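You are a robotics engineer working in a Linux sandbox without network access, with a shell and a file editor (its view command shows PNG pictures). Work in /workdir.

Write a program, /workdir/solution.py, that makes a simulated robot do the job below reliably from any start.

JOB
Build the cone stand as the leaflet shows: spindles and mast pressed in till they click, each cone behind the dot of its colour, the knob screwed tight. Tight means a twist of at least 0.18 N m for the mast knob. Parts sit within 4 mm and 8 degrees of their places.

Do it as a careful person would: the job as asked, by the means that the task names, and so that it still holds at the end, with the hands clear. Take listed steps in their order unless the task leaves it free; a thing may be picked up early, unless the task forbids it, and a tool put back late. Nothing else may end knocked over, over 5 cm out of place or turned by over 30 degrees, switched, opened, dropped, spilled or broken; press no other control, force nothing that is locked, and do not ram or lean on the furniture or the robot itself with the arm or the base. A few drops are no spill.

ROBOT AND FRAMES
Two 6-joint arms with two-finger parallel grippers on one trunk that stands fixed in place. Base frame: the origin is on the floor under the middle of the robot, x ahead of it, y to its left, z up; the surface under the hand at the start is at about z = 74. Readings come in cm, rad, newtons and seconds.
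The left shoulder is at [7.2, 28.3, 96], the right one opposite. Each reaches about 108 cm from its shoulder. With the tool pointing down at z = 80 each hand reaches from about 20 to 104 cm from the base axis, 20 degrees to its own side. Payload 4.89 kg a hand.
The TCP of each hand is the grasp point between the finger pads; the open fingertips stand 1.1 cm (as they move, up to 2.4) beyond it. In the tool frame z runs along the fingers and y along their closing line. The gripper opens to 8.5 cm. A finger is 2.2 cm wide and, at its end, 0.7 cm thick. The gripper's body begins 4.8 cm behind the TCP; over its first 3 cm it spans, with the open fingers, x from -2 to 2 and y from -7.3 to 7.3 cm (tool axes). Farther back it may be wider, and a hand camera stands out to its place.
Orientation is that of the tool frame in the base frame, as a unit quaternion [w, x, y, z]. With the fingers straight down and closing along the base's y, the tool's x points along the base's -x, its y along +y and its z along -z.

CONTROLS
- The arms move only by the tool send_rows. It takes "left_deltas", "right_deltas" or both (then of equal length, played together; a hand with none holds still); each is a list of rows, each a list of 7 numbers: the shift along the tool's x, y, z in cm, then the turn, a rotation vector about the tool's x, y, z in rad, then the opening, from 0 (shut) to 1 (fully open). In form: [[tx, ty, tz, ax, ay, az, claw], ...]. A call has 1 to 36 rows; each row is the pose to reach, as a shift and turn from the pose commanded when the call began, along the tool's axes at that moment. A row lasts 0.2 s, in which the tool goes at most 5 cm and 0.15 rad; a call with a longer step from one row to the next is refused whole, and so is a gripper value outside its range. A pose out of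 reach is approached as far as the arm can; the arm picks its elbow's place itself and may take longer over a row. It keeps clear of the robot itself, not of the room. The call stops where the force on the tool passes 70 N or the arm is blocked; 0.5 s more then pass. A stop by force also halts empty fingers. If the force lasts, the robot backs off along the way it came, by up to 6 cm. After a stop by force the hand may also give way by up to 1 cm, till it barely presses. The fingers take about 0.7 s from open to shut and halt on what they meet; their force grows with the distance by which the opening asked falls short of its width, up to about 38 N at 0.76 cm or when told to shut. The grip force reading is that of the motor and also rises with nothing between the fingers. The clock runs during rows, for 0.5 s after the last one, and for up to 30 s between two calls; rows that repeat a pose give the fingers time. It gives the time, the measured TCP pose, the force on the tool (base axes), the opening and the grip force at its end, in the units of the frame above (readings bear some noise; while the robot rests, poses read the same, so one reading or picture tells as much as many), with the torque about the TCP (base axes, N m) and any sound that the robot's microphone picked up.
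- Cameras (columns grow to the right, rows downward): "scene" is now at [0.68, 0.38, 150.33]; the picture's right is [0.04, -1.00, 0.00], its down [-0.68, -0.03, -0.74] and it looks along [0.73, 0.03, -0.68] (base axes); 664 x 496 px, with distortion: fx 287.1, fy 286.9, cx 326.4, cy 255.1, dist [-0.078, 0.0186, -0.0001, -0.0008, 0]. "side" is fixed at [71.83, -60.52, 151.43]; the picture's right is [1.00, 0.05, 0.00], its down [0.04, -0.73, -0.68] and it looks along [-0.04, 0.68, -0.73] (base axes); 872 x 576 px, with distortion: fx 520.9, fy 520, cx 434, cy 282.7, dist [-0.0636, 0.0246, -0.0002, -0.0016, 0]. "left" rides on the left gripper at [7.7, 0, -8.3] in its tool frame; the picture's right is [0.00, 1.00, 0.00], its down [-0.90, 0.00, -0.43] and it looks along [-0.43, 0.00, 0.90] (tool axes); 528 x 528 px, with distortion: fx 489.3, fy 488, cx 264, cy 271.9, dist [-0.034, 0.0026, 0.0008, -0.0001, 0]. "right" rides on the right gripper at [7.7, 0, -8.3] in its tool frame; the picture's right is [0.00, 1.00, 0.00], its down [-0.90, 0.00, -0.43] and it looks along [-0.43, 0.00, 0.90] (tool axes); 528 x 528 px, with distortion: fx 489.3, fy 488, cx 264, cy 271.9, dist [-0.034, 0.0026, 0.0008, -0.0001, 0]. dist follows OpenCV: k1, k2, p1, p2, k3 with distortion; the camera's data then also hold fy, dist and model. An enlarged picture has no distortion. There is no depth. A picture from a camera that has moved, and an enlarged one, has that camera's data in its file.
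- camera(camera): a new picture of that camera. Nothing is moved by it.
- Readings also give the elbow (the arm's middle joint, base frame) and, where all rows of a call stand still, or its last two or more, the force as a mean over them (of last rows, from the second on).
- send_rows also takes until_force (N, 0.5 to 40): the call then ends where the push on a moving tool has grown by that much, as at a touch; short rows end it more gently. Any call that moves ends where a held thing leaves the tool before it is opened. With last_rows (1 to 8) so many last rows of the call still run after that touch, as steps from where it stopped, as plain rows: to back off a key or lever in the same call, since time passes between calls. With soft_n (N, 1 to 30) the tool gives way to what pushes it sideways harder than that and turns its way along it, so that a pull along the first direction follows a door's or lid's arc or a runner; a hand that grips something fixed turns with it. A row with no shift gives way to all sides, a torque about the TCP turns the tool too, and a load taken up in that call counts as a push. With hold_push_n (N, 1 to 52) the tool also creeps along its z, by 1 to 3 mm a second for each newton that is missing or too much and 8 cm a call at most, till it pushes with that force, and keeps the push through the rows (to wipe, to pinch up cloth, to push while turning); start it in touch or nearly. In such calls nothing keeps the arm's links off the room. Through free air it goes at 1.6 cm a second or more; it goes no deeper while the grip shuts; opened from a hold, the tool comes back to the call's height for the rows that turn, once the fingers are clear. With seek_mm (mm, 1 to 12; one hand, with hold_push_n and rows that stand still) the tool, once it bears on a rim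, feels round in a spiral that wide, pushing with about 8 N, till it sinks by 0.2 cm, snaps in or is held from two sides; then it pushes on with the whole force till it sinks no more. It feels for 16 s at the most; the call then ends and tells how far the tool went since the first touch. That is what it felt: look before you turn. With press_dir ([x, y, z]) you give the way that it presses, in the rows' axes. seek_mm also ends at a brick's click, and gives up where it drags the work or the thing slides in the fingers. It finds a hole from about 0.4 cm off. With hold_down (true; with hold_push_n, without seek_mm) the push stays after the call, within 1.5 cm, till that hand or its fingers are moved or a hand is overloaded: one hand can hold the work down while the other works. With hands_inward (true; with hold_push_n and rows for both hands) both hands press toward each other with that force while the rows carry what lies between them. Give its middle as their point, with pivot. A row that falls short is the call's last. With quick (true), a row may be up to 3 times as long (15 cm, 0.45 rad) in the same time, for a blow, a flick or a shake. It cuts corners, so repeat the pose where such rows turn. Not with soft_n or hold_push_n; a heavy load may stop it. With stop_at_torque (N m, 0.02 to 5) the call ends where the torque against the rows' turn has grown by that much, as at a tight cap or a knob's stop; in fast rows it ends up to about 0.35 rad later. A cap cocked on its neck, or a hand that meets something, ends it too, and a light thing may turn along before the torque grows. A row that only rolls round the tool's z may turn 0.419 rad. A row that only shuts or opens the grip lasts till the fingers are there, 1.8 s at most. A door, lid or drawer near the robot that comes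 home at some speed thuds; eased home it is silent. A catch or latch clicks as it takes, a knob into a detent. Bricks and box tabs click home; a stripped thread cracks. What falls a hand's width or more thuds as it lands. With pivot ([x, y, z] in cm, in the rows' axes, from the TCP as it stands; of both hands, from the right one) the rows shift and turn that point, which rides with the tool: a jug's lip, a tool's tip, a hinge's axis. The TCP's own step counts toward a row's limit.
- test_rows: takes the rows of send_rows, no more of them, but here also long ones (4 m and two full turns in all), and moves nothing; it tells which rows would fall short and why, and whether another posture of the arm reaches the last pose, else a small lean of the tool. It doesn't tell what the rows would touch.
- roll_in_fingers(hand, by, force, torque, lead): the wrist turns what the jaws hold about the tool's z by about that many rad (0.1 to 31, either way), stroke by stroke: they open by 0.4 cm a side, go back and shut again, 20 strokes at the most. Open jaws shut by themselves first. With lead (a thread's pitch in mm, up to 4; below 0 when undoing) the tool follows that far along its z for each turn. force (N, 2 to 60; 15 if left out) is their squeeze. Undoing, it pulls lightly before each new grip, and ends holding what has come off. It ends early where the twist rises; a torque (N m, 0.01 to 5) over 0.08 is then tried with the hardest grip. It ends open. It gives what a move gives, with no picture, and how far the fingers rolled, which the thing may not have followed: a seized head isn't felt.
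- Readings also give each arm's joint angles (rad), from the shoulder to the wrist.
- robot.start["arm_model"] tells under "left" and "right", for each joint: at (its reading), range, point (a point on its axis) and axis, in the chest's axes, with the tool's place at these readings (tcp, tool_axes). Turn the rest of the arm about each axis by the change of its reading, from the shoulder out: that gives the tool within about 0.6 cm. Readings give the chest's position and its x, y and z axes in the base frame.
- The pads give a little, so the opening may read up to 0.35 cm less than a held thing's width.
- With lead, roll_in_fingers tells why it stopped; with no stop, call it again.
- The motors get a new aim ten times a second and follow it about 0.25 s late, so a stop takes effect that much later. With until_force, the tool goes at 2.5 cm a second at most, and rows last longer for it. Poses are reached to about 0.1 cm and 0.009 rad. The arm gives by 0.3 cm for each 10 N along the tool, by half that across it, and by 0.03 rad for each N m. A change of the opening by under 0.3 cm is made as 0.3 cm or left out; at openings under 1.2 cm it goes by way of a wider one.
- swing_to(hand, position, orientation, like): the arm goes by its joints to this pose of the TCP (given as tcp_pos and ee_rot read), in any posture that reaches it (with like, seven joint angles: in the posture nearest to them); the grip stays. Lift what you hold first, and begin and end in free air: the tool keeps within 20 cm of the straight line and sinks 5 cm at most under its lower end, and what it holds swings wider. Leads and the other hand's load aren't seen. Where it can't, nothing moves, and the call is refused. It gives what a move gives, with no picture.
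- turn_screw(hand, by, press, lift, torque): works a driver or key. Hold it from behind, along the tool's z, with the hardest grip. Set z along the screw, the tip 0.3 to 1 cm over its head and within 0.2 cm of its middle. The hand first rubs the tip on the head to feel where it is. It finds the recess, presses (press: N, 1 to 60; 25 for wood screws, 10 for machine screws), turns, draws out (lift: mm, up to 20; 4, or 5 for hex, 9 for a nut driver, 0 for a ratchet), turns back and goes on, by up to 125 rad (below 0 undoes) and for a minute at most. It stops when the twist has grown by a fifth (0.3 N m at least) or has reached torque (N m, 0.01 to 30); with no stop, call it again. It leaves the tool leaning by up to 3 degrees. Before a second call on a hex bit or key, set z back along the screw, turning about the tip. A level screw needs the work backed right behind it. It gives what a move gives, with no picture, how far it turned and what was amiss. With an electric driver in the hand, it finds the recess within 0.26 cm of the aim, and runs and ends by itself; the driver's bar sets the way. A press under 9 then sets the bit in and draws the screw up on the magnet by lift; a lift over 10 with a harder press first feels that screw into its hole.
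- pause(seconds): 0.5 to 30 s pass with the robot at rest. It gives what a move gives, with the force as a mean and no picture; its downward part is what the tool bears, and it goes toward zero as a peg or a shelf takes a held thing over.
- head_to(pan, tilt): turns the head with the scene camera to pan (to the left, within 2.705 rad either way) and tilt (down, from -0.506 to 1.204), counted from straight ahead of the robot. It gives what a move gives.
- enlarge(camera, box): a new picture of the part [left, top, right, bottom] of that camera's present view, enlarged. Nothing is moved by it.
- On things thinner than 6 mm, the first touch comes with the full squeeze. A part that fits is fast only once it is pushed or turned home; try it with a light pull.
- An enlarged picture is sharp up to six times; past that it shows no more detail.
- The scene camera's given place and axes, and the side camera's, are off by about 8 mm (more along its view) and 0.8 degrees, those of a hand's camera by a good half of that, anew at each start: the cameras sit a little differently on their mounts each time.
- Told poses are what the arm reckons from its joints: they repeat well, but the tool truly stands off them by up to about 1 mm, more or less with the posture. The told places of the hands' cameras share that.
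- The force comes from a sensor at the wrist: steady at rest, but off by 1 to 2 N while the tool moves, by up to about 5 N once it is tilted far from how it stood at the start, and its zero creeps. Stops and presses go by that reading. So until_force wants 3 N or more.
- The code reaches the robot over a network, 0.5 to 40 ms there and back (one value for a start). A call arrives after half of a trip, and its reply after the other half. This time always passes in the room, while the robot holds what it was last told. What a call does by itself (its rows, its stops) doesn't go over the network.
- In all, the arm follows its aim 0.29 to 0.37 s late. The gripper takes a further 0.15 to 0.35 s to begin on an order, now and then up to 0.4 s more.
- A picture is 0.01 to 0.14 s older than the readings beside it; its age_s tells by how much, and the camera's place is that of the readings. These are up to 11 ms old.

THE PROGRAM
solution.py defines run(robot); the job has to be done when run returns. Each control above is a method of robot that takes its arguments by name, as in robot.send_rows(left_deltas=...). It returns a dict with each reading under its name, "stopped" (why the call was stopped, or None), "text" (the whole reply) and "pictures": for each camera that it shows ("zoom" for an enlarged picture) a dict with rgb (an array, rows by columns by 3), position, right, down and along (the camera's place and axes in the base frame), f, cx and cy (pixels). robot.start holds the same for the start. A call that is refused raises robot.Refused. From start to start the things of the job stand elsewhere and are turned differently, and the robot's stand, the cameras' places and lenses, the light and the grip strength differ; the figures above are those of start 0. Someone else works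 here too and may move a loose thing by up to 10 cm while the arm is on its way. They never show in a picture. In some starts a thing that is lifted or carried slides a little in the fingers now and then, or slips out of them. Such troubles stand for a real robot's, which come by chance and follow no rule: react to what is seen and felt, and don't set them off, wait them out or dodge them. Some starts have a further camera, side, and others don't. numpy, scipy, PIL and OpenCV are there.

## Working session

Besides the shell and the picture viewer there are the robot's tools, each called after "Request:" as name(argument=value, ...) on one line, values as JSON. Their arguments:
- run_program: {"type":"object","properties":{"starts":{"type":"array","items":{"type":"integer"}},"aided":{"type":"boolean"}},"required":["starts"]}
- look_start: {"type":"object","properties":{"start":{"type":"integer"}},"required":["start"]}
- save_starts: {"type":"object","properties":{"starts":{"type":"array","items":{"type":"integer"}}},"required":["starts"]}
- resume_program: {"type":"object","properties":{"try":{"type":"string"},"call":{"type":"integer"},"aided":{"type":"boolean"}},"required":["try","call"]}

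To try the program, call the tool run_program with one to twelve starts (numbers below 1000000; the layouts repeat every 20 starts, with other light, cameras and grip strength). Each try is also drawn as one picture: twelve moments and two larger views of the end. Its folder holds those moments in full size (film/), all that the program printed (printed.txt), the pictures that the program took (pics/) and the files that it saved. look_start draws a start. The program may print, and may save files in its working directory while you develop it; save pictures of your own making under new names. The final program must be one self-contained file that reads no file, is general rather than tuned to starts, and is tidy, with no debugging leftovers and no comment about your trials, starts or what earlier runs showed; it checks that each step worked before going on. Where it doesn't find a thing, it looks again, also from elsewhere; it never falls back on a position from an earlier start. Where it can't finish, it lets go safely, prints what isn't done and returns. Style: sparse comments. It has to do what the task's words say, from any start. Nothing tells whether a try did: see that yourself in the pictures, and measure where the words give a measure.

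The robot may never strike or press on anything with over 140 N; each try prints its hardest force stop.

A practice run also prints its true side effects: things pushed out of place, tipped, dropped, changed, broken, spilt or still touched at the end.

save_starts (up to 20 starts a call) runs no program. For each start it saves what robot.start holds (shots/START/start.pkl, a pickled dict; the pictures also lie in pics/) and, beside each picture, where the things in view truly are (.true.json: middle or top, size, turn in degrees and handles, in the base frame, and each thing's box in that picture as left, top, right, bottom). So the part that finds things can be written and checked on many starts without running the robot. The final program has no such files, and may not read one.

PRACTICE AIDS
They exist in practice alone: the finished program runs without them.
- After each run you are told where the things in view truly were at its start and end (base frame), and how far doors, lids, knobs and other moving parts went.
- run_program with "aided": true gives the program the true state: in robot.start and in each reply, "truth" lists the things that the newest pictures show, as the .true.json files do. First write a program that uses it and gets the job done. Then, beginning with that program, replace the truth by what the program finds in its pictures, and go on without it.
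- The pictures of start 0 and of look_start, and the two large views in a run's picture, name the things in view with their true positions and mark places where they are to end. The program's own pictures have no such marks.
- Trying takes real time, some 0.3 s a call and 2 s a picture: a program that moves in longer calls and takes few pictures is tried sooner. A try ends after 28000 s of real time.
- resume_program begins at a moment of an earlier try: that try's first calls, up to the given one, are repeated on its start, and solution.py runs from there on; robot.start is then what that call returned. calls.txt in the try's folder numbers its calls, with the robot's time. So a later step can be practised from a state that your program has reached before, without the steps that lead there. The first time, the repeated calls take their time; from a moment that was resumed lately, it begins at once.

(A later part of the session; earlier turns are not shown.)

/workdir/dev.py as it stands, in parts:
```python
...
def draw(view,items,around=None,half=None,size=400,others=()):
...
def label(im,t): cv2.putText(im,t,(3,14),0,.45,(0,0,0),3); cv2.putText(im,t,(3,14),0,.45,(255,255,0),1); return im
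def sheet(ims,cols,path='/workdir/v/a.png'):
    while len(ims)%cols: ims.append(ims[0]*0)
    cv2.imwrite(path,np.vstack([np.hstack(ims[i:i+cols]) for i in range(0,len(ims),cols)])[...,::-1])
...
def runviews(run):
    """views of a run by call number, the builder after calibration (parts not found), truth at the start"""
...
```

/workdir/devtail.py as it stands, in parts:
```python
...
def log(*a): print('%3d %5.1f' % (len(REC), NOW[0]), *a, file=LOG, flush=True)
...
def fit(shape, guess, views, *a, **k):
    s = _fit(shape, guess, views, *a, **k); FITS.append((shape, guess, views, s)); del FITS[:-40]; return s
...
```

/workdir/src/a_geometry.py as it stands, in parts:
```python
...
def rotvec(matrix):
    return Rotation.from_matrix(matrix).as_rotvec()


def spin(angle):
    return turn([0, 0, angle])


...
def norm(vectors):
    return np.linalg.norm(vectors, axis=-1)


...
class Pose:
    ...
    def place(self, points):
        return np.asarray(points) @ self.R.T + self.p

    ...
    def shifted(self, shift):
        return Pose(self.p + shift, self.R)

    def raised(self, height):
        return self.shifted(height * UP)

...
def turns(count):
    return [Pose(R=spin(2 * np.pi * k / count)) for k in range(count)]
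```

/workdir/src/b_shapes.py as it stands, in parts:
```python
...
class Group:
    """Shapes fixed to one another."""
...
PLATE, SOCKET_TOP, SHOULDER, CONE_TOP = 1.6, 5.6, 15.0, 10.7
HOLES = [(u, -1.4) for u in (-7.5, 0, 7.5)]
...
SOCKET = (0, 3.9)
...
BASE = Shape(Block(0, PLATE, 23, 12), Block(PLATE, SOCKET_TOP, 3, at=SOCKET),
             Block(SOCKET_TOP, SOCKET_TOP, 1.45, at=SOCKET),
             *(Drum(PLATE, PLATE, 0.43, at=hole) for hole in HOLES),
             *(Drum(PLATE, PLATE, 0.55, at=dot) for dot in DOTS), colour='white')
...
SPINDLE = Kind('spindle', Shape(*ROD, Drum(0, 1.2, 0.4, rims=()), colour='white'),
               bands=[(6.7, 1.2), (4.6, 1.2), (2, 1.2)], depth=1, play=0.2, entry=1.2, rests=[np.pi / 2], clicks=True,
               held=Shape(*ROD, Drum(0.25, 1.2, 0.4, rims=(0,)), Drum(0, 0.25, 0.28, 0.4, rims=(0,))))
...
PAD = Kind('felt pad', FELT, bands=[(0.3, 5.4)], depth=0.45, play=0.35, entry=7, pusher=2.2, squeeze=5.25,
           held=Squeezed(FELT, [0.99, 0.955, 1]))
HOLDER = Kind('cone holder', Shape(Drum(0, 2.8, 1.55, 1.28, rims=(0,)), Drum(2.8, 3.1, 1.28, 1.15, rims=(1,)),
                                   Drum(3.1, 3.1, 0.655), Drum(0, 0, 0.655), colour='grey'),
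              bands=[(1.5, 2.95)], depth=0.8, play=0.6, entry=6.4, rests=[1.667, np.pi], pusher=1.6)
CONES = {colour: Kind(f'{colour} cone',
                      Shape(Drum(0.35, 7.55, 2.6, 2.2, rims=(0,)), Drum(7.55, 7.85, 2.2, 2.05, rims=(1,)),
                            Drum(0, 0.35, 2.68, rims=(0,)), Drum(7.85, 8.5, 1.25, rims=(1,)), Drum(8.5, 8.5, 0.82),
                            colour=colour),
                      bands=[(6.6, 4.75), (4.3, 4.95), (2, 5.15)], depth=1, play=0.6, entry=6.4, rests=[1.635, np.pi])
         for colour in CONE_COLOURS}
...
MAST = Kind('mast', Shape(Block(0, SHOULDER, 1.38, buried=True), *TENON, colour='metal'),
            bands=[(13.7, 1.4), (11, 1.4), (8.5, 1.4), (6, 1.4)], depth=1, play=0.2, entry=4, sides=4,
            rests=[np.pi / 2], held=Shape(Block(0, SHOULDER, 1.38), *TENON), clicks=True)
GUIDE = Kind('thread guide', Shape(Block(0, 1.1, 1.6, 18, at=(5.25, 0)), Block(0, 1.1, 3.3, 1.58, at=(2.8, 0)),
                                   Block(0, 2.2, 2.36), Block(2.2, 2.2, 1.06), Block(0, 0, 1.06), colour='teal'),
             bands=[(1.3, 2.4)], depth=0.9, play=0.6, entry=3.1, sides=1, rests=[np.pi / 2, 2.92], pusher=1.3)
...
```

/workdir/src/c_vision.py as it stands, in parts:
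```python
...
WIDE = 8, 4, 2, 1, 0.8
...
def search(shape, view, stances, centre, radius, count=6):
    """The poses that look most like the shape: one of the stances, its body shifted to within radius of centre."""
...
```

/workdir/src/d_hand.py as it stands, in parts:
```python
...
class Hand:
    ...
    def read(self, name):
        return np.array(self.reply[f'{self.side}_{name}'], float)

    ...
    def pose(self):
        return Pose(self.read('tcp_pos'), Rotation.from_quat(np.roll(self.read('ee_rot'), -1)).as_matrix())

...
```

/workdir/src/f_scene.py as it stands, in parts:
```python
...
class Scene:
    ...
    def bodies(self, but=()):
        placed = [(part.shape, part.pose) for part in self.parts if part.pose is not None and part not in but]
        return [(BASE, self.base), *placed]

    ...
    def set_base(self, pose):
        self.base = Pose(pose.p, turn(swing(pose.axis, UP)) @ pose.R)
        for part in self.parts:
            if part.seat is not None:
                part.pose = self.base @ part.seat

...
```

View /workdir/start0/pics/000_side.png

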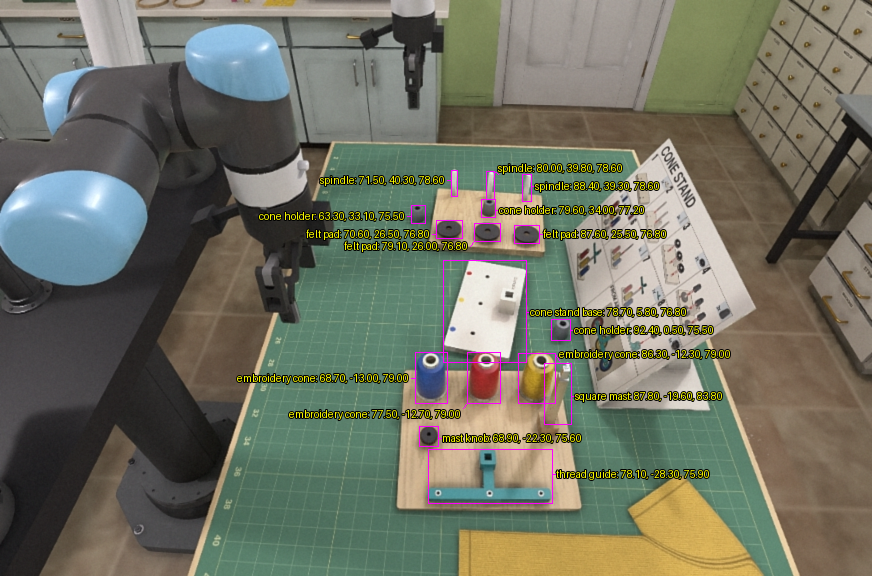

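```bash
cd /workdir; tail -2 runs/018_start16/log.txt | cut -c1-200; grep -c '  mv' runs/018_start16/log.txt; grep -c '  cam' runs/018_start16/log.txt; grep -n 'tighten\|screw' runs/018_start16/log.txt | cut -c1-200; nproc; free -g | head -2
python3 - <<'E'
import re
L=open('/workdir/runs/018_start16/log.txt').read().split('\n')
i=[k for k,l in enumerate(L) if 'is_fast' in l][-1]
for l in L[i-6:]: print(re.sub(r' +',' ',l)[:170])
E
```

```text
426 795.8   mv r 19 [-57.08  -8.45  -7.56   0.    -0.    -1.91   0.52] -> [ 41.99 -49.97 109.19] F [0.8 0.7 0.4] Tz -0.02 w 4.44
426 795.8 real 1641 cpu 43
336
90
633:422 787.5 tighten (np.float64(5.135999999999999), np.float64(0.29)) (0.1s)
636:424 790.3 screw ok (0.2s)
2
               total        used        free      shared  buff/cache   available
Mem:               3           0           3           0           0           3
365 675.1 track_base [65.31 0.36 74.03] ax[-0.01 -0. 1. ] yaw-80 m[0.29] w[0.16] (0.9s)
366 677.5 mv r 3 [-0.1 0.12 1.22 0.01 0. -0.01 0. ] -> [69.02 0.93 97.45] F [ 0.4 -0.2 0. ] Tz -0.02 w 2.67
367 679.9 mv r 11 [-0.01 0.01 1.42 0. 0. 0. 0. ] until_force=4 -> [69.05 0.94 96.37] F [0.9 0.4 0.6] Tz -0.01 w 2.67 stopped in row 9 (right hand): the force on the tool 
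368 681.2 mv r 3 [0. 0. 0. 0. 0. 0. 0.] hold_push_n=4.5 -> [69.05 0.92 96.37] F [0.8 2.7 4.5] Tz -0.05 w 2.67
369 689.1 mv r 36 [ 0. -0.02 0. 0. 0. 5.04 0. ] hold_push_n=4.5 -> [69.03 0.96 96.28] F [0.2 0.8 4.2] Tz 0.02 w 2.67
370 690.8 mv r 5 [0. 0. 0. 0. 0. 0. 0.] hold_push_n=3.5 -> [69.03 0.94 96.28] F [-0.1 3.1 -4.6] Tz 0.02 w 2.67
370 690.8 is_fast True (0.0s)
370 690.8 insert True try0 left0.55 [] (0.0s)
371 693.0 mv r 1 [0. 0. 0. 0. 0. 0. 0.46] -> [69.04 0.96 96.28] F [0.6 0.4 0.2] Tz -0.01 w 3.89
372 693.9 mv r 1 [ 0. 0. -0.3 0. 0. 0. 0.46] -> [69.04 0.9 96.69] F [ 0.3 -0.1 -0.1] Tz -0.04 w 3.89
373 697.4 mv r 14 [ 0. 0. 0. 0. 0. -5.21 0.46] -> [69.04 0.87 96.72] F [1. 0.2 0.3] Tz -0.02 w 3.89
374 698.7 mv r 3 [ 0.02 -0.07 0.3 0. 0. 0. 0.46] -> [69.04 0.99 96.41] F [0.9 0.2 0.4] Tz 0.0 w 3.89
375 700.0 mv r 1 [0. 0. 0. 0. 0. 0. 0.] -> [69.04 0.98 96.43] F [ 1. -0.2 0.7] Tz -0.03 w 2.67
376 704.2 mv r 15 [0. 0. 0. 0. 0. 5.6 0. ] hold_push_n=5.5 -> [69.06 1. 96.32] F [ 0.2 -0.3 4.1] Tz 0.02 w 2.67
377 705.3 mv r 1 [0. 0. 0. 0. 0. 0. 0.46] -> [69.08 0.98 96.06] F [ 0.4 -0.3 0.5] Tz -0.02 w 3.89
378 706.2 mv r 1 [ 0. 0. -0.3 0. 0. 0. 0.46] -> [69.07 1. 96.4 ] F [0. 0. 0.1] Tz -0.01 w 3.89
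379 709.9 mv r 15 [ 0. 0. 0. 0. 0. -5.6 0.46] -> [69.06 1.01 96.41] F [ 0.7 -0.7 0.4] Tz -0.03 w 3.89
380 711.2 mv r 3 [-0.01 0.06 0.07 -0.01 -0.01 0. 0.46] -> [69.04 0.9 96.3 ] F [ 0.2 -0.5 0.1] Tz -0.02 w 3.89
381 712.9 mv r 1 [0. 0. 0. 0. 0. 0. 0.] -> [69.04 0.94 96.32] F [ 0.4 1.7 -0.3] Tz -0.03 w 2.64
382 717.1 mv r 15 [0. 0. 0. 0. 0. 5.6 0. ] hold_push_n=5.5 -> [69.07 0.97 96.21] F [-0.3 0. 4. ] Tz 0.02 w 2.61
383 718.8 mv r 1 [0. 0. 0. 0. 0. 0. 0.46] -> [69.06 0.97 96.21] F [ 0.4 -0.2 -0.2] Tz -0.01 w 3.92
384 719.7 mv r 1 [ 0. 0. -0.3 0. 0. 0. 0.46] -> [69.07 0.97 96.32] F [ 0.5 -0.4 -0.4] Tz -0.01 w 3.92
385 723.4 mv r 15 [ 0. 0. 0. 0. 0. -5.6 0.46] -> [69.08 0.97 96.29] F [0.9 0. 0.6] Tz -0.02 w 3.92
386 724.7 mv r 1 [0. 0. 0. 0. 0. 0. 0.] -> [69.08 0.98 96.31] F [0.8 0. 0.7] Tz 0.0 w 2.64
387 728.9 mv r 15 [0. 0. 0. 0. 0. 5.6 0. ] hold_push_n=5.5 -> [69.06 0.98 96.23] F [0.2 0.5 4.3] Tz 0.02 w 2.64
388 730.2 mv r 1 [0. 0. 0. 0. 0. 0. 0.46] -> [69.05 0.9 96.03] F [0.7 0.6 0.4] Tz -0.01 w 3.97
389 731.1 mv r 1 [ 0. 0. -0.3 0. 0. 0. 0.46] -> [69.04 0.9 96.26] F [ 0.6 0.9 -0.2] Tz -0.03 w 3.97
390 734.8 mv r 15 [ 0. 0. 0. 0. 0. -5.6 0.46] -> [69.05 0.91 96.26] F [ 0.7 -0.4 0.9] Tz 0.01 w 3.97
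391 736.1 mv r 1 [0. 0. 0. 0. 0. 0. 0.] -> [69.04 0.94 96.28] F [0.3 1. 0.9] Tz 0.0 w 2.67
392 740.2 mv r 15 [0. 0. 0. 0. 0. 5.6 0. ] hold_push_n=5.5 -> [69.06 0.96 96.2 ] F [-0.4 0.6 6.8] Tz -0.01 w 2.67
393 742.0 mv r 1 [0. 0. 0. 0. 0. 0. 0.46] -> [69.05 0.96 96.2 ] F [0.7 0.4 0.9] Tz -0.03 w 3.89
394 742.9 mv r 1 [ 0. 0. -0.3 0. 0. 0. 0.46] -> [69.05 0.96 96.2 ] F [0.4 0.5 0.5] Tz -0.03 w 3.89
395 746.6 mv r 15 [ 0. 0. 0. 0. 0. -5.6 0.46] -> [69.04 0.96 96.23] F [0.5 0.1 0.3] Tz -0.01 w 3.89
396 747.9 mv r 1 [0. 0. 0. 0. 0. 0. 0.] -> [69.04 0.97 96.24] F [0.4 0.5 0.4] Tz -0.02 w 2.64
397 752.1 mv r 15 [0. 0. 0. 0. 0. 5.6 0. ] hold_push_n=5.5 -> [69.06 0.97 96.15] F [-0.3 0.2 3.8] Tz 0.0 w 2.64
398 754.0 mv r 1 [0. 0. 0. 0. 0. 0. 0.46] -> [69.06 0.97 96.15] F [ 0.2 -0.1 -0.4] Tz -0.01 w 3.97
399 754.9 mv r 1 [ 0. 0. -0.3 0. 0. 0. 0.46] -> [69.06 0.97 96.25] F [ 0.3 0. -0.2] Tz -0.01 w 3.97
400 758.6 mv r 15 [ 0. 0. 0. 0. 0. -5.6 0.46] -> [69.05 0.92 96.24] F [1.1 0.2 0.4] Tz -0.04 w 3.97
401 759.9 mv r 3 [ 0.01 -0.02 0.26 0. 0. 0. 0.46] -> [69.06 0.94 95.92] F [0.9 0. 0.7] Tz -0.01 w 3.97
402 761.2 mv r 1 [0. 0. 0. 0. 0. 0. 0.] -> [69.05 0.99 95.94] F [1. 0.3 0.7] Tz 0.0 w 2.61
403 762.6 mv r 3 [0. 0. 0. 0. 0. 0. 0.] hold_push_n=5.5 hold_down=True -> [69.06 0.99 95.94] F [ 1.2 -0.1 5.9] Tz 0.0 w 2.61
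404 763.9 mv r 3 [0. 0. 0. 0. 0. 0.3 0. ] hold_push_n=5.5 hold_down=True -> [69.07 0.99 95.93] F [0.2 0.3 5.8] Tz -0.02 w 2.61
405 765.2 mv r 3 [0. 0. 0. 0. 0. 0.3 0. ] hold_push_n=5.5 hold_down=True -> [69.07 0.99 95.92] F [0.2 0.8 4.2] Tz 0.02 w 2.61
406 766.5 mv r 3 [0. 0. 0. 0. 0. 0.28 0. ] hold_push_n=5.5 hold_down=True -> [69.08 0.98 95.89] F [-0.7 0.1 6.1] Tz -0.03 w 2.61
407 767.8 mv r 3 [0. 0. 0. 0. 0. 0.3 0. ] hold_push_n=5.5 hold_down=True -> [69.07 0.98 95.89] F [ 0.7 -0.5 3.9] Tz -0.02 w 2.61
408 769.1 mv r 3 [0. 0. 0. 0. 0. 0.3 0. ] hold_push_n=5.5 hold_down=True -> [69.06 0.98 95.88] F [ 0.1 -0.1 4.3] Tz 0.04 w 2.61
409 770.4 mv r 3 [0. 0. 0. 0. 0. 0.25 0. ] hold_push_n=5.5 hold_down=True -> [69.07 0.98 95.87] F [-0.5 -0.3 6.2] Tz 0.03 w 2.61
410 771.8 mv r 3 [0. 0. 0. 0. 0. 0.26 0. ] hold_push_n=5.5 hold_down=True -> [69.07 0.97 95.87] F [-0.3 -0.2 4.6] Tz 0.01 w 2.61
411 773.1 mv r 3 [0. 0. 0. 0. 0. 0.29 0. ] hold_push_n=5.5 hold_down=True -> [69.07 0.97 95.86] F [0.3 0.4 4.3] Tz -0.01 w 2.61
412 774.4 mv r 3 [0. 0. 0. 0. 0. 0.3 0. ] hold_push_n=5.5 hold_down=True -> [69.06 0.98 95.85] F [0. 1.1 4. ] Tz 0.0 w 2.61
413 775.7 mv r 3 [0. 0. 0. 0. 0. 0.3 0. ] hold_push_n=5.5 hold_down=True -> [69.07 0.98 95.84] F [0.1 0.4 4.4] Tz -0.03 w 2.61
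414 777.0 mv r 3 [0. 0. 0. 0. 0. 0.3 0. ] hold_push_n=5.5 hold_down=True -> [69.07 0.98 95.84] F [-0.4 0.7 6.3] Tz 0.01 w 2.61
415 778.3 mv r 3 [0. 0. 0. 0. 0. 0.29 0. ] hold_push_n=5.5 hold_down=True -> [69.06 0.96 95.84] F [0.4 0.3 4.2] Tz 0.02 w 2.61
416 779.6 mv r 3 [0. 0. 0. 0. 0. 0.28 0. ] hold_push_n=5.5 hold_down=True -> [69.07 0.97 95.83] F [-0.3 -0.3 3.6] Tz 0.01 w 2.61
417 780.9 mv r 3 [0. 0. 0. 0. 0. 0.29 0. ] hold_push_n=5.5 hold_down=True -> [69.07 0.97 95.82] F [0.4 0.2 6.1] Tz 0.01 w 2.61
418 782.2 mv r 3 [0. 0. 0. 0. 0. 0.29 0. ] hold_push_n=5.5 hold_down=True -> [69.06 0.97 95.82] F [ 0.1 -0.8 4.1] Tz 0.0 w 2.61
419 783.6 mv r 3 [0. 0. 0. 0. 0. 0.3 0. ] hold_push_n=5.5 hold_down=True -> [69.06 0.97 95.81] F [ 0.1 -0.2 6.5] Tz 0.03 w 2.61
420 784.9 mv r 3 [0. 0. 0. 0. 0. 0.26 0. ] hold_push_n=5.5 hold_down=True -> [69.06 0.97 95.8 ] F [0.1 0.1 5. ] Tz 0.15 w 2.61
421 786.2 mv r 3 [0. 0. 0. 0. 0. 0.12 0. ] hold_push_n=5.5 hold_down=True -> [69.06 0.97 95.8 ] F [ 0.5 -0.7 6.5] Tz 0.14 w 2.61
422 787.5 mv r 3 [0. 0. 0. 0. 0. 0.13 0. ] hold_push_n=5.5 hold_down=True -> [69.06 0.97 95.79] F [ 0. -0.2 4.2] Tz 0.29 w 2.61
422 787.5 tighten (np.float64(5.135999999999999), np.float64(0.29)) (0.1s)
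423 788.8 mv r 1 [0. 0. 0. 0. 0. 0. 0.52] -> [69.07 0.98 95.61] F [0.3 0. 0. ] Tz 0.01 w 4.44
424 790.3 mv r 4 [ 0.02 -0. -6. -0. -0. 0. 0.52] -> [ 69.06 0.99 101.59] F [0.8 0.5 0.2] Tz -0.03 w 4.44
424 790.3 screw ok (0.2s)
425 790.3 cam right 89
425 790.3 track_base [65.26 0.44 74.08] ax[-0. -0. 1.] yaw-81 m[0.42] w[0.33] (0.9s)
425 790.3 sits True m[0.4] w[0.36] off[-0.04 -0.03 -0.07] (0.9s)
425 790.3 finish ==== DONE knob (0.9s)
426 795.8 mv r 19 [-57.08 -8.45 -7.56 0. -0. -1.91 0.52] -> [ 41.99 -49.97 109.19] F [0.8 0.7 0.4] Tz -0.02 w 4.44
426 795.8 real 1641 cpu 43
```

```bash
cd /workdir; ./lg 018_start16 'track_base|sits|DONE' 130; cat dev.py
```

```text
 51 109.6 track_base [65.35 0.42 74.08] ax[0. 0. 1.] yaw-81 m[0.87] w[0.84]
 59 122.8 track_base [65.38 0.41 74.07] ax[0 0. 1.] yaw-81 m[0.79] w[0.71]
 59 122.8 sits True m[0.6] w[0.57] off[ 0.06 -0.02 -0.06]
 59 122.8 finish ==== DONE spindle
 70 141.4 track_base [65.35 0.43 74.09] ax[0. 0. 1.] yaw-81 m[0.76] w[0.71]
 79 156.2 track_base [65.37 0.4 74.08] ax[0. 0. 1.] yaw-81 m[0.73] w[0.67]
 79 156.2 sits True m[0.51] w[0.46] off[-0.01 0.01 0.09]
 79 156.2 finish ==== DONE spindle
 91 177.4 track_base [65.39 0.42 74.08] ax[0. 0. 1.] yaw-81 m[0.61] w[0.58]
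 99 191.0 track_base [65.39 0.39 73.96] ax[0 0. 1.] yaw-81 m[0.53] w[0.52]
 99 191.0 sits True m[0.52] w[0.44] off[ 0.01 0 0.1 ]
 99 191.0 finish ==== DONE spindle
125 231.3 track_base [65.38 0.38 74.01] ax[0 0. 1.] yaw-81 m[0.58] w[0.5]
131 242.4 track_base [65.38 0.41 74.1 ] ax[0. 0. 1.] yaw-81 m[0.58] w[0.51]
131 242.4 sits True m[0.64] w[0.56] off[ 0.02 -0.02 -0.04]
131 242.4 finish ==== DONE felt pad
142 260.0 track_base [65.35 0.38 74.07] ax[0 0. 1.] yaw-81 m[0.69] w[0.6]
149 272.3 track_base [65.32 0.38 74.07] ax[0. 0. 1.] yaw-81 m[0.6] w[0.53]
149 272.3 sits True m[0.61] w[0.54] off[ 0.02 -0.03 0. ]
149 272.3 finish ==== DONE felt pad
161 292.2 track_base [65.39 0.41 73.99] ax[0. 0. 1.] yaw-81 m[0.59] w[0.54]
169 305.0 track_base [65.41 0.41 74.09] ax[ 0. 0 1.] yaw-81 m[0.65] w[0.58]
169 305.0 sits True m[0.6] w[0.51] off[-0.02 -0.04 -0.05]
169 305.0 finish ==== DONE felt pad
179 323.2 track_base [65.38 0.41 74.06] ax[0. 0. 1.] yaw-81 m[0.75] w[0.72]
185 334.6 track_base [65.4 0.39 74.02] ax[ 0. 0 1.] yaw-81 m[0.55] w[0.5]
185 334.6 sits True m[0.52] w[0.28] off[-0.06 0.01 0.18]
185 334.6 finish ==== DONE cone holder
227 413.8 track_base [65.39 0.42 74.09] ax[0. 0. 1.] yaw-81 m[0.69] w[0.65]
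234 426.3 track_base [65.34 0.43 74.1 ] ax[0. 0. 1.] yaw-81 m[0.66] w[0.64]
234 426.3 sits True m[0.57] w[0.47] off[-0.01 0.01 0.17]
234 426.3 finish ==== DONE cone holder
262 480.9 track_base [65.38 0.41 73.99] ax[0 0. 1.] yaw-81 m[0.58] w[0.51]
268 492.1 track_base [65.38 0.43 74.1 ] ax[0. 0. 1.] yaw-81 m[0.61] w[0.55]
268 492.1 sits True m[0.52] w[0.36] off[-0.04 -0.02 0.12]
268 492.1 finish ==== DONE cone holder
280 517.2 track_base [65.33 0.33 73.95] ax[ 0. 0 1.] yaw-81 m[0.61] w[0.57]
286 528.3 track_base [65.31 0.33 73.95] ax[ 0. 0 1.] yaw-81 m[0.6] w[0.55]
286 528.3 sits True m[0.69] w[0.68] off[ 0.01 -0.05 0.19]
286 528.3 finish ==== DONE red cone
297 548.4 track_base [65.27 0.36 74.03] ax[ 0. 0 1.] yaw-80 m[0.66] w[0.57]
303 559.6 track_base [65.3 0.35 74.04] ax[0 0 1.] yaw-80 m[0.62] w[0.56]
303 559.6 sits True m[0.64] w[0.63] off[0.06 0.01 0.15]
303 559.6 finish ==== DONE yellow cone
313 577.0 track_base [65.24 0.38 74.04] ax[ 0. 0 1.] yaw-81 m[0.73] w[0.59]
319 588.5 track_base [65.26 0.37 74.03] ax[0 0 1.] yaw-81 m[0.62] w[0.56]
319 588.5 sits True m[0.7] w[0.69] off[ 0.01 -0.04 0.14]
319 588.5 finish ==== DONE blue cone
330 607.4 track_base [65.25 0.34 74.07] ax[0 0 1.] yaw-81 m[0.65] w[0.61]
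339 624.9 track_base [65.24 0.36 74.09] ax[0 0 1.] yaw-81 m[0.61] w[0.55]
339 624.9 sits True m[0.67] w[0.64] off[ 0.02 0.01 -0.06]
339 624.9 finish ==== DONE mast
348 641.9 track_base [65.26 0.36 74.1 ] ax[0 0 1.] yaw-81 m[0.85] w[0.8]
354 652.5 track_base [65.27 0.36 74.05] ax[0 0 1.] yaw-81 m[0.77] w[0.68]
354 652.5 sits True m[0.45] w[0.4] off[ 0.02 -0.02 -0.05]
354 652.5 finish ==== DONE thread guide
365 675.1 track_base [65.31 0.36 74.03] ax[-0.01 0 1. ] yaw-80 m[0.29] w[0.16]
425 790.3 track_base [65.26 0.44 74.08] ax[0 0 1.] yaw-81 m[0.42] w[0.33]
425 790.3 sits True m[0.4] w[0.36] off[-0.04 -0.03 -0.07]
425 790.3 finish ==== DONE knob
import pickle,json,numpy as np,cv2,glob,time,sys
np.set_printoptions(precision=3,suppress=True,linewidth=200)
for f in sorted(glob.glob('/workdir/src/*.py')): exec(compile(open(f).read(),f,'exec'))
STARTS=[0,1,2,3,4,5,8,9,11,13,16,18]
class FakeHand:
    def __init__(s,side): s.side=side; s.mount=MOUNT
    def set(s,last):
        s.pose=Pose(last[s.side+'_tcp_pos'],Rotation.from_quat(np.roll(last[s.side+'_ee_rot'],-1)).as_matrix()); s.width=last[s.side+'_gripper_width']; return s
def load(path,mounts=None):
    start,rec=pickle.load(open(path,'rb')); H={k:FakeHand(k) for k in ('left','right')}; V=[]
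    for e in rec:
        side,last,r=e[:3]; v=View(H[side].set(last),r['pictures'][side]); v.tag=e[3] if len(e)>3 else 'cal'; v.truth=r.get('truth'); v.raw=r['pictures'][side]['rgb']; V.append(v)
    for h in H.values():
        c=[v for v in V if v.hand is h][0].tones; h.mat_tone=np.median(c[(c[...,0]<-.1)&(c[...,1]<.1)],0)
    if mounts:
        for k in H: H[k].mount=Pose(*mounts[k])
    return start,H,V
def load13(s): return load(f'/workdir/runs/013_start{s}/rec.pkl',pickle.load(open(f'/workdir/cal/{s}.pkl','rb')))
NAMES={'cone stand base':'base','spindle':'spindle','felt pad':'pad','cone holder':'holder','embroidery cone':'cone','square mast':'mast','thread guide':'guide','mast knob':'knob'}
def truths(T):
    out=[]; cones=iter(CONE_COLOURS)
    for t in T:
        k=NAMES[t['name']]; p=np.r_[t['centre'][:2],t['foot_top_z'][0]]; R=spin(np.radians(t['yaw']))
        sh=BASE if k=="base" else ({"spindle":SPINDLE,"pad":PAD,"holder":HOLDER,"mast":MAST,"guide":GUIDE,"knob":KNOB}.get(k) or CONES[next(cones)]).shape
        if k=='guide': p=p+R@[0,2.45,0]; R=R@spin(-np.pi/2)
        out.append((k,sh,Pose(p,R),t))
    return out
def draw(view,items,around=None,half=None,size=400,others=()):
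    if around is None: c=np.array([263.5,263.5]); h=264
    else: c=view.project(np.array(around)); h=half*489/norm(view.camera.p-around)
    k=size/(2*h); M=np.array([[k,0,size/2-k*c[0]],[0,k,size/2-k*c[1]]])
    im=cv2.warpAffine(view.raw,M,(size,size),flags=cv2.INTER_CUBIC)
    for sh,po in items:
        pts,n,_=view.outline(sh,po,others)
        for u in view.project(pts): cv2.circle(im,tuple(np.round((M@np.r_[u,1])*16).astype(int)),14,(255,0,255),-1,cv2.LINE_AA,4)
    return im
def label(im,t): cv2.putText(im,t,(3,14),0,.45,(0,0,0),3); cv2.putText(im,t,(3,14),0,.45,(255,255,0),1); return im
def sheet(ims,cols,path='/workdir/v/a.png'):
    while len(ims)%cols: ims.append(ims[0]*0)
    cv2.imwrite(path,np.vstack([np.hstack(ims[i:i+cols]) for i in range(0,len(ims),cols)])[...,::-1])
import os,copy
def record(run):
    start,rec=pickle.load(open(run+'/rec.pkl','rb'))[:2]
    files=sorted(f for f in glob.glob(run+'/pics/*.png') if not os.path.basename(f).startswith('000')); k=0
    for e in rec:
        if e[0]=='camera':
            for c,p in e[2]['pictures'].items(): p['rgb']=cv2.imread(files[k])[...,::-1].copy(); p['file']=files[k]
            k+=1
    return start,rec
class Replay:
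    class Refused(Exception): pass
    def __init__(s,run): s.start,s.rec=record(run); s.i=0
    def __getattr__(s,name):
        def call(**k):
            e=s.rec[s.i]; s.i+=1; assert e[0]==name,(s.i,e[0],name); return e[2]
        return call
def runviews(run):
    """views of a run by call number, the builder after calibration (parts not found), truth at the start"""
    start,rec=record(run); r=Replay(run); b=Builder(r); b.scene.take_stock=lambda *a,**k:None; cache=run+'/cal.pkl'
    H={h.side:h for h in b.hands}; V={}
    if os.path.exists(cache): m=pickle.load(open(cache,'rb'))
    else:
        b.survey()
        m={k:(h.mount.p,h.mount.R,h.mat_tone) for k,h in H.items()}; m['base']=b.scene.base.p,b.scene.base.R; m['n']=r.i; pickle.dump(m,open(cache,'wb'))
    b=Builder(r); H={h.side:h for h in b.hands}
    for k,h in H.items(): h.mount=Pose(*m[k][:2]); h.mat_tone=m[k][2]
    b.scene.set_base(Pose(*m['base']))
    class Lazy(dict):
        def __getitem__(s,i):
            v=dict.__getitem__(s,i)
            if not isinstance(v,View):
                h,reply,p=v; old=h.reply; h.reply=reply; v=View(h,p); v.raw=p['rgb']; h.reply=old; s[i]=v
            return v
    V=Lazy()
    for i,e in enumerate(rec):
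        if e[0]=='camera':
            c=e[1]['camera']; V[i+1]=(H[c],H[c].reply,e[2]['pictures'][c])
        else:
            side='left' if 'left_deltas' in e[1] or e[1].get('hand')=='left' else 'right'; H[side].reply=e[2]
    sv=[V[i] for i in V if i<=m['n']]; b.views,b.close=sv[:-10],sv[-10:]; b.scene.table=Table(sv,b.scene.base)
    lay=int(run.split('start')[1].strip('/'))%20
    T={}
    for f in glob.glob(f'/workdir/shots/{lay}/pics/*.true.json'):
        j=json.load(open(f)); j=j['things'] if isinstance(j,dict) else j
        if len(j)>len(T): T=j
    return b,V,truths(T)
```

```bash
cd /workdir; cat > t_x.py <<'E'
from dev import *
b,V,T=runviews('runs/018_start16')
ims=[label(draw(V[i],[(BASE,b.scene.base)],size=500),str(i)) for i in (330,348,365,425)]
sheet(ims,2)
E
python3 t_x.py
```

```text
(no output)
```

View /workdir/v/a.png

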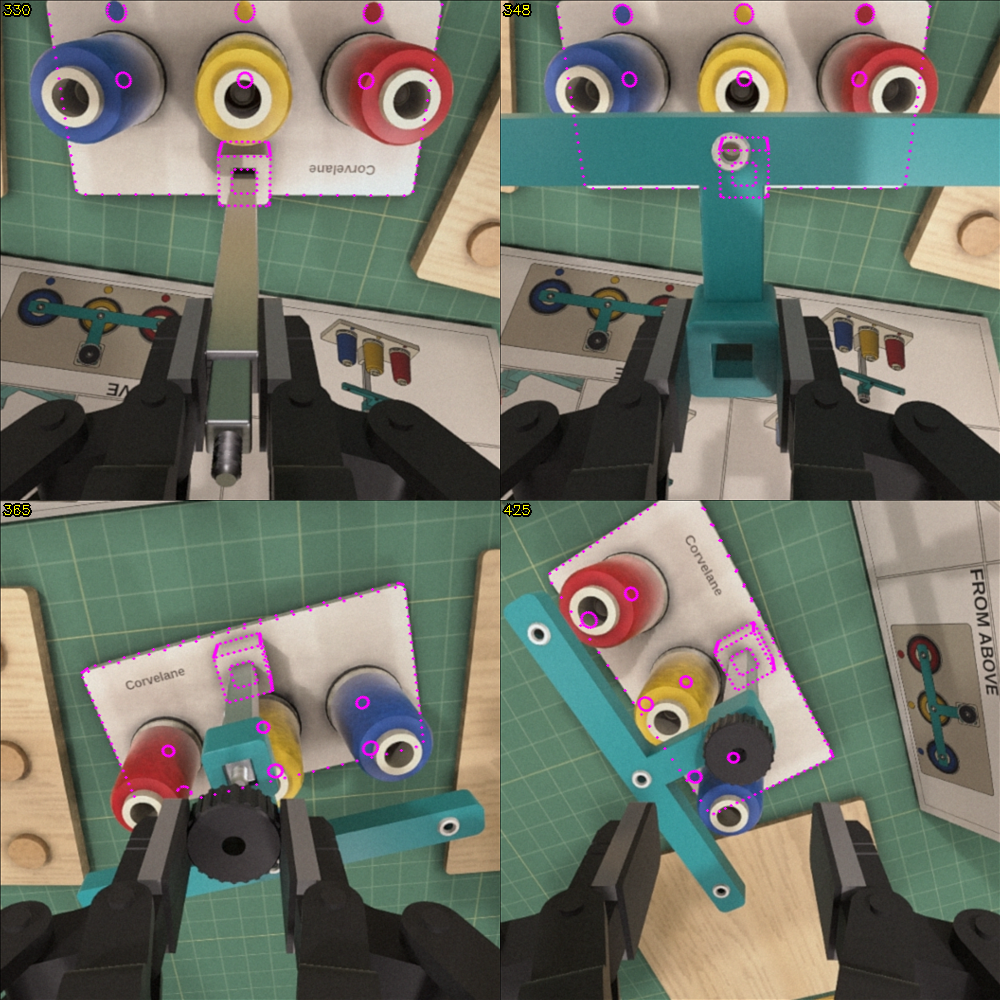

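```bash
cd /workdir; cat > t_x.py <<'E'
from dev import *
b,V,T=runviews('runs/018_start16')
sc=b.scene; sc.set_base(Pose([65.26,.37,74.05],spin(np.radians(-80.6))))
def seat(kind,k,s):
    p=[p for p in sc.parts if p.kind is kind][k]; p.seat=s
cones=list(CONES.values())
for k,h in enumerate(HOLES):
    seat(SPINDLE,k,Pose((*h,.4))); seat(PAD,k,Pose((*h,PLATE))); seat(HOLDER,k,Pose((*h,PLATE+.6))); seat(cones[k],0,Pose((*h,PLATE+.6)))
for kind, z in (MAST, 0), (GUIDE, SHOULDER): seat(kind,0,Pose((*SOCKET, PLATE + z), spin(-np.pi / 2)))
sc.set_base(sc.base)
fixed = [part for part in sc.parts if part.seat is not None and part.kind in (SPINDLE, MAST, GUIDE)]
stand = Group([(BASE, Pose())] + [(part.shape, part.seat) for part in fixed])
ims=[]
for i in 354,365:
    v=V[i]; others=sc.bodies(but=fixed)[1:]
    s=fit(stand,sc.base,[v],[0.4, 0.4, 0.1, 0.002, 0.002, 0.02], others,widths=WIDE, seen=0.05); print(i,s.match,s.worst,s.pose.p)
    ims.append(draw(v,[(stand,s.pose)],size=700,others=others))
    for p in fixed[3:]+[p for p in sc.parts if p.kind in cones]:
        s=fit(p.shape,p.pose,[v],[.3,.3,.2,.03,.03,.05],sc.bodies(but=[p]),widths=WIDE,seen=.05); print('  ',p.kind.name,s.match,s.pose.p-p.pose.p,rotvec(s.pose.R@p.pose.R.T))
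sheet(ims,2)
E
python3 t_x.py
```

```text
354 0.5861342852971754 0.5249009315825724 [65.272  0.36  74.03 ]
   spindle 0 [0. 0. 0.] [0. 0. 0.]
   thread guide 0.48386633912305177 [ 0.024 -0.002 -0.015] [ 0.019 -0.018  0.003]
   red cone 0.7408799637933314 [-0.006 -0.207  0.063] [-0.02   0.009 -0.   ]
   yellow cone 0.694722877794791 [-0.025  0.057  0.126] [ 0.001  0.014 -0.   ]
   blue cone 0.7317397162205252 [-0.087  0.156  0.057] [ 0.018  0.014 -0.   ]
365 0.3851594860739084 0.3614522877883968 [65.307  0.361 74.034]
   spindle 0 [0. 0. 0.] [0. 0. 0.]
   thread guide 0.3573567864619051 [-0.052 -0.032  0.008] [ 0.021 -0.016 -0.011]
   red cone 0.6482056108368854 [ 0.41  -0.141  0.022] [-0.017 -0.03  -0.   ]
   yellow cone 0.6951014241645609 [-0.045  0.043  0.004] [-0.002  0.021  0.   ]
   blue cone 0.7050406215986001 [0.367 0.171 0.149] [ 0.015 -0.024 -0.   ]
```

View /workdir/v/a.png

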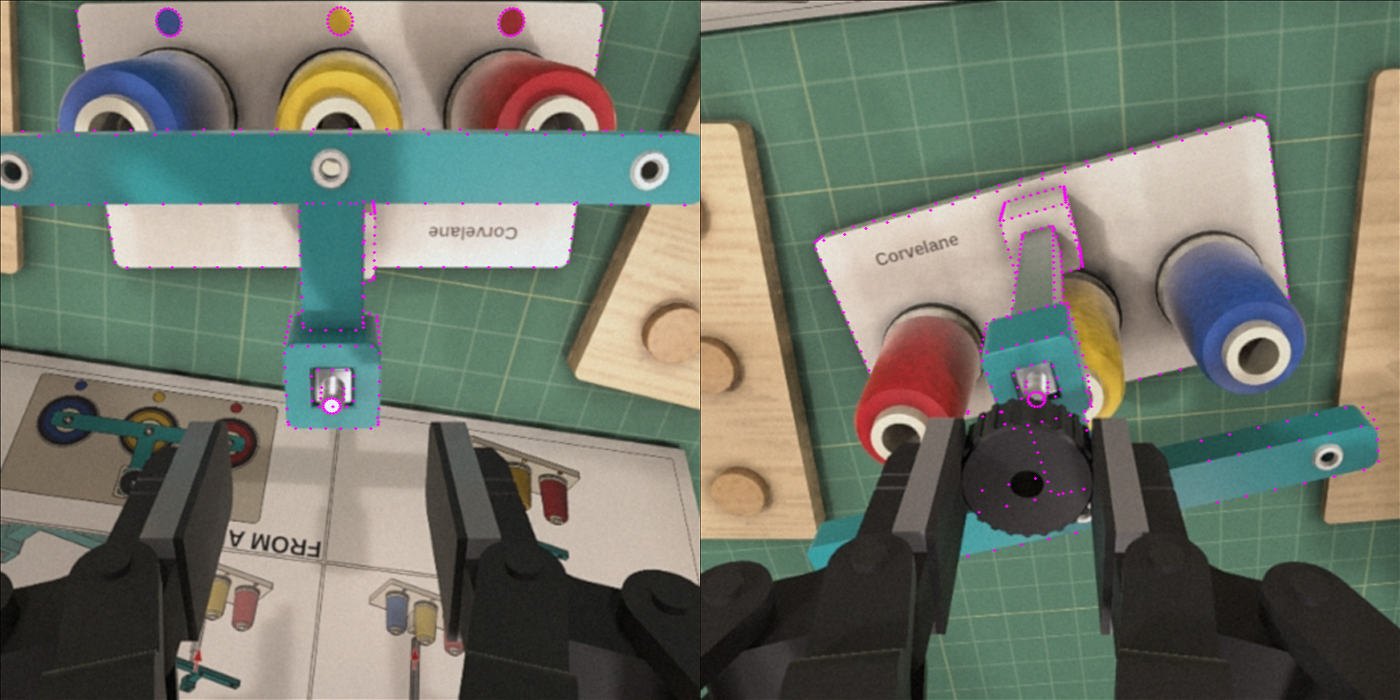

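```bash
cd /workdir; cat > t_x.py <<'E'
from dev import *
b,V,T=runviews('runs/018_start16')
sc=b.scene; B0=Pose([65.26,.37,74.05],spin(np.radians(-80.6))); sc.set_base(B0)
def seat(kind,k,s):
    p=[p for p in sc.parts if p.kind is kind][k]; p.seat=s
cones=list(CONES.values())
for k,h in enumerate(HOLES):
    seat(SPINDLE,k,Pose((*h,.4))); seat(PAD,k,Pose((*h,PLATE))); seat(HOLDER,k,Pose((*h,PLATE+.6))); seat(cones[k],0,Pose((*h,PLATE+.6)))
rng=np.random.default_rng(0)
for i in 319,330,339,354,365,425:
    if i==339: seat(MAST,0,Pose((*SOCKET, PLATE), spin(-np.pi / 2)))
    if i==354: seat(GUIDE,0,Pose((*SOCKET, PLATE+SHOULDER), spin(-np.pi / 2)))
    sc.set_base(B0); v=V[i]
    stand = Group([(BASE, Pose())] + [(part.shape, part.seat) for part in sc.parts if part.seat is not None and part.kind not in (PAD,HOLDER)])
    t=time.time()
    s=fit(stand,B0,[v],[0.4, 0.4, 0.1, 0.002, 0.002, 0.02], [],widths=WIDE, seen=0.05)
    nul=[fit(stand,B0.shifted(spin(rng.uniform(0,6.3))[:,0]*rng.uniform(1.5,9)),[v],[0.4, 0.4, 0.1, 0.002, 0.002, 0.02], [],widths=WIDE, seen=0.05) for _ in range(10)]
    print(i,'%.2f %.2f'%(s.match,s.worst),s.pose.p,'null',np.sort([n.match for n in nul])[-4:],np.sort([n.worst for n in nul])[-4:],'%.1f'%(time.time()-t))
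    stances = [turned.raised(74.05) for turned in turns(72)]
    C=search(BASE, v, stances, B0.p+[3,4,0], 16)
    for sh in BASE,stand:
        S=[fit(sh, pose, [v], [0.5, 0.5, 0.7, 0.002, 0.002, 0.05], [], widths=WIDE,seen=0.2) for pose in C]
        print('     ',[(round(float(s.match),2),round(float(norm(s.pose.place([11,0,0])-B0.place([11,0,0]))),1)) for s in S])
E
python3 t_x.py
```

```text
319 0.58 0.54 [65.282  0.336 74.133] null [0.079 0.091 0.105 0.119] [0.055 0.06  0.062 0.073] 1.4
      [(0.06, 22.6)]
      [(0.07, 21.8)]
330 0.57 0.55 [65.28   0.339 74.076] null [0.057 0.062 0.064 0.074] [0.044 0.044 0.045 0.055] 1.2
      [(0.41, 0.0), (0.1, 22.0), (0.1, 22.2), (0.14, 0.4), (0.07, 22.3), (0.08, 13.9)]
      [(0.57, 0.1), (0.06, 22.1), (0.07, 22.2), (0.27, 0.4), (0.06, 22.0), (0.07, 13.5)]
339 0.56 0.55 [65.269  0.359 74.087] null [0.064 0.064 0.075 0.086] [0.055 0.055 0.062 0.07 ] 1.6
      [(0.36, 0.0), (0.13, 22.0), (0.06, 22.5), (0.07, 21.9), (0.13, 0.6), (0.09, 22.1)]
      [(0.56, 0.1), (0.07, 21.9), (0.05, 22.4), (0.06, 21.9), (0.56, 0.1), (0.07, 22.1)]
354 0.53 0.49 [65.295  0.362 74.016] null [0.091 0.092 0.097 0.131] [0.063 0.065 0.08  0.082] 2.0
      [(0.2, 23.0), (0.13, 10.6), (0.07, 30.6), (0.35, 0.0), (0.16, 22.0)]
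      [(0.09, 23.4), (0.08, 10.3), (0.07, 30.6), (0.53, 0.1), (0.07, 22.0)]
365 0.47 0.42 [65.373  0.386 74.077] null [0.073 0.075 0.078 0.079] [0.063 0.064 0.066 0.067] 1.9
      [(0.16, 21.8), (0.28, 0.1), (0.28, 0.1), (0.16, 1.4)]
      [(0.1, 22.0), (0.47, 0.1), (0.47, 0.1), (0.28, 0.3)]
425 0.45 0.39 [65.316  0.435 74.037] null [0.075 0.081 0.112 0.113] [0.053 0.054 0.057 0.058] 2.0
      [(0.31, 0.1), (0.13, 1.3), (0.09, 22.0), (0.25, 29.1), (0.18, 29.2)]
      [(0.45, 0.1), (0.23, 1.4), (0.07, 22.0), (0.15, 29.0), (0.1, 29.4)]
```

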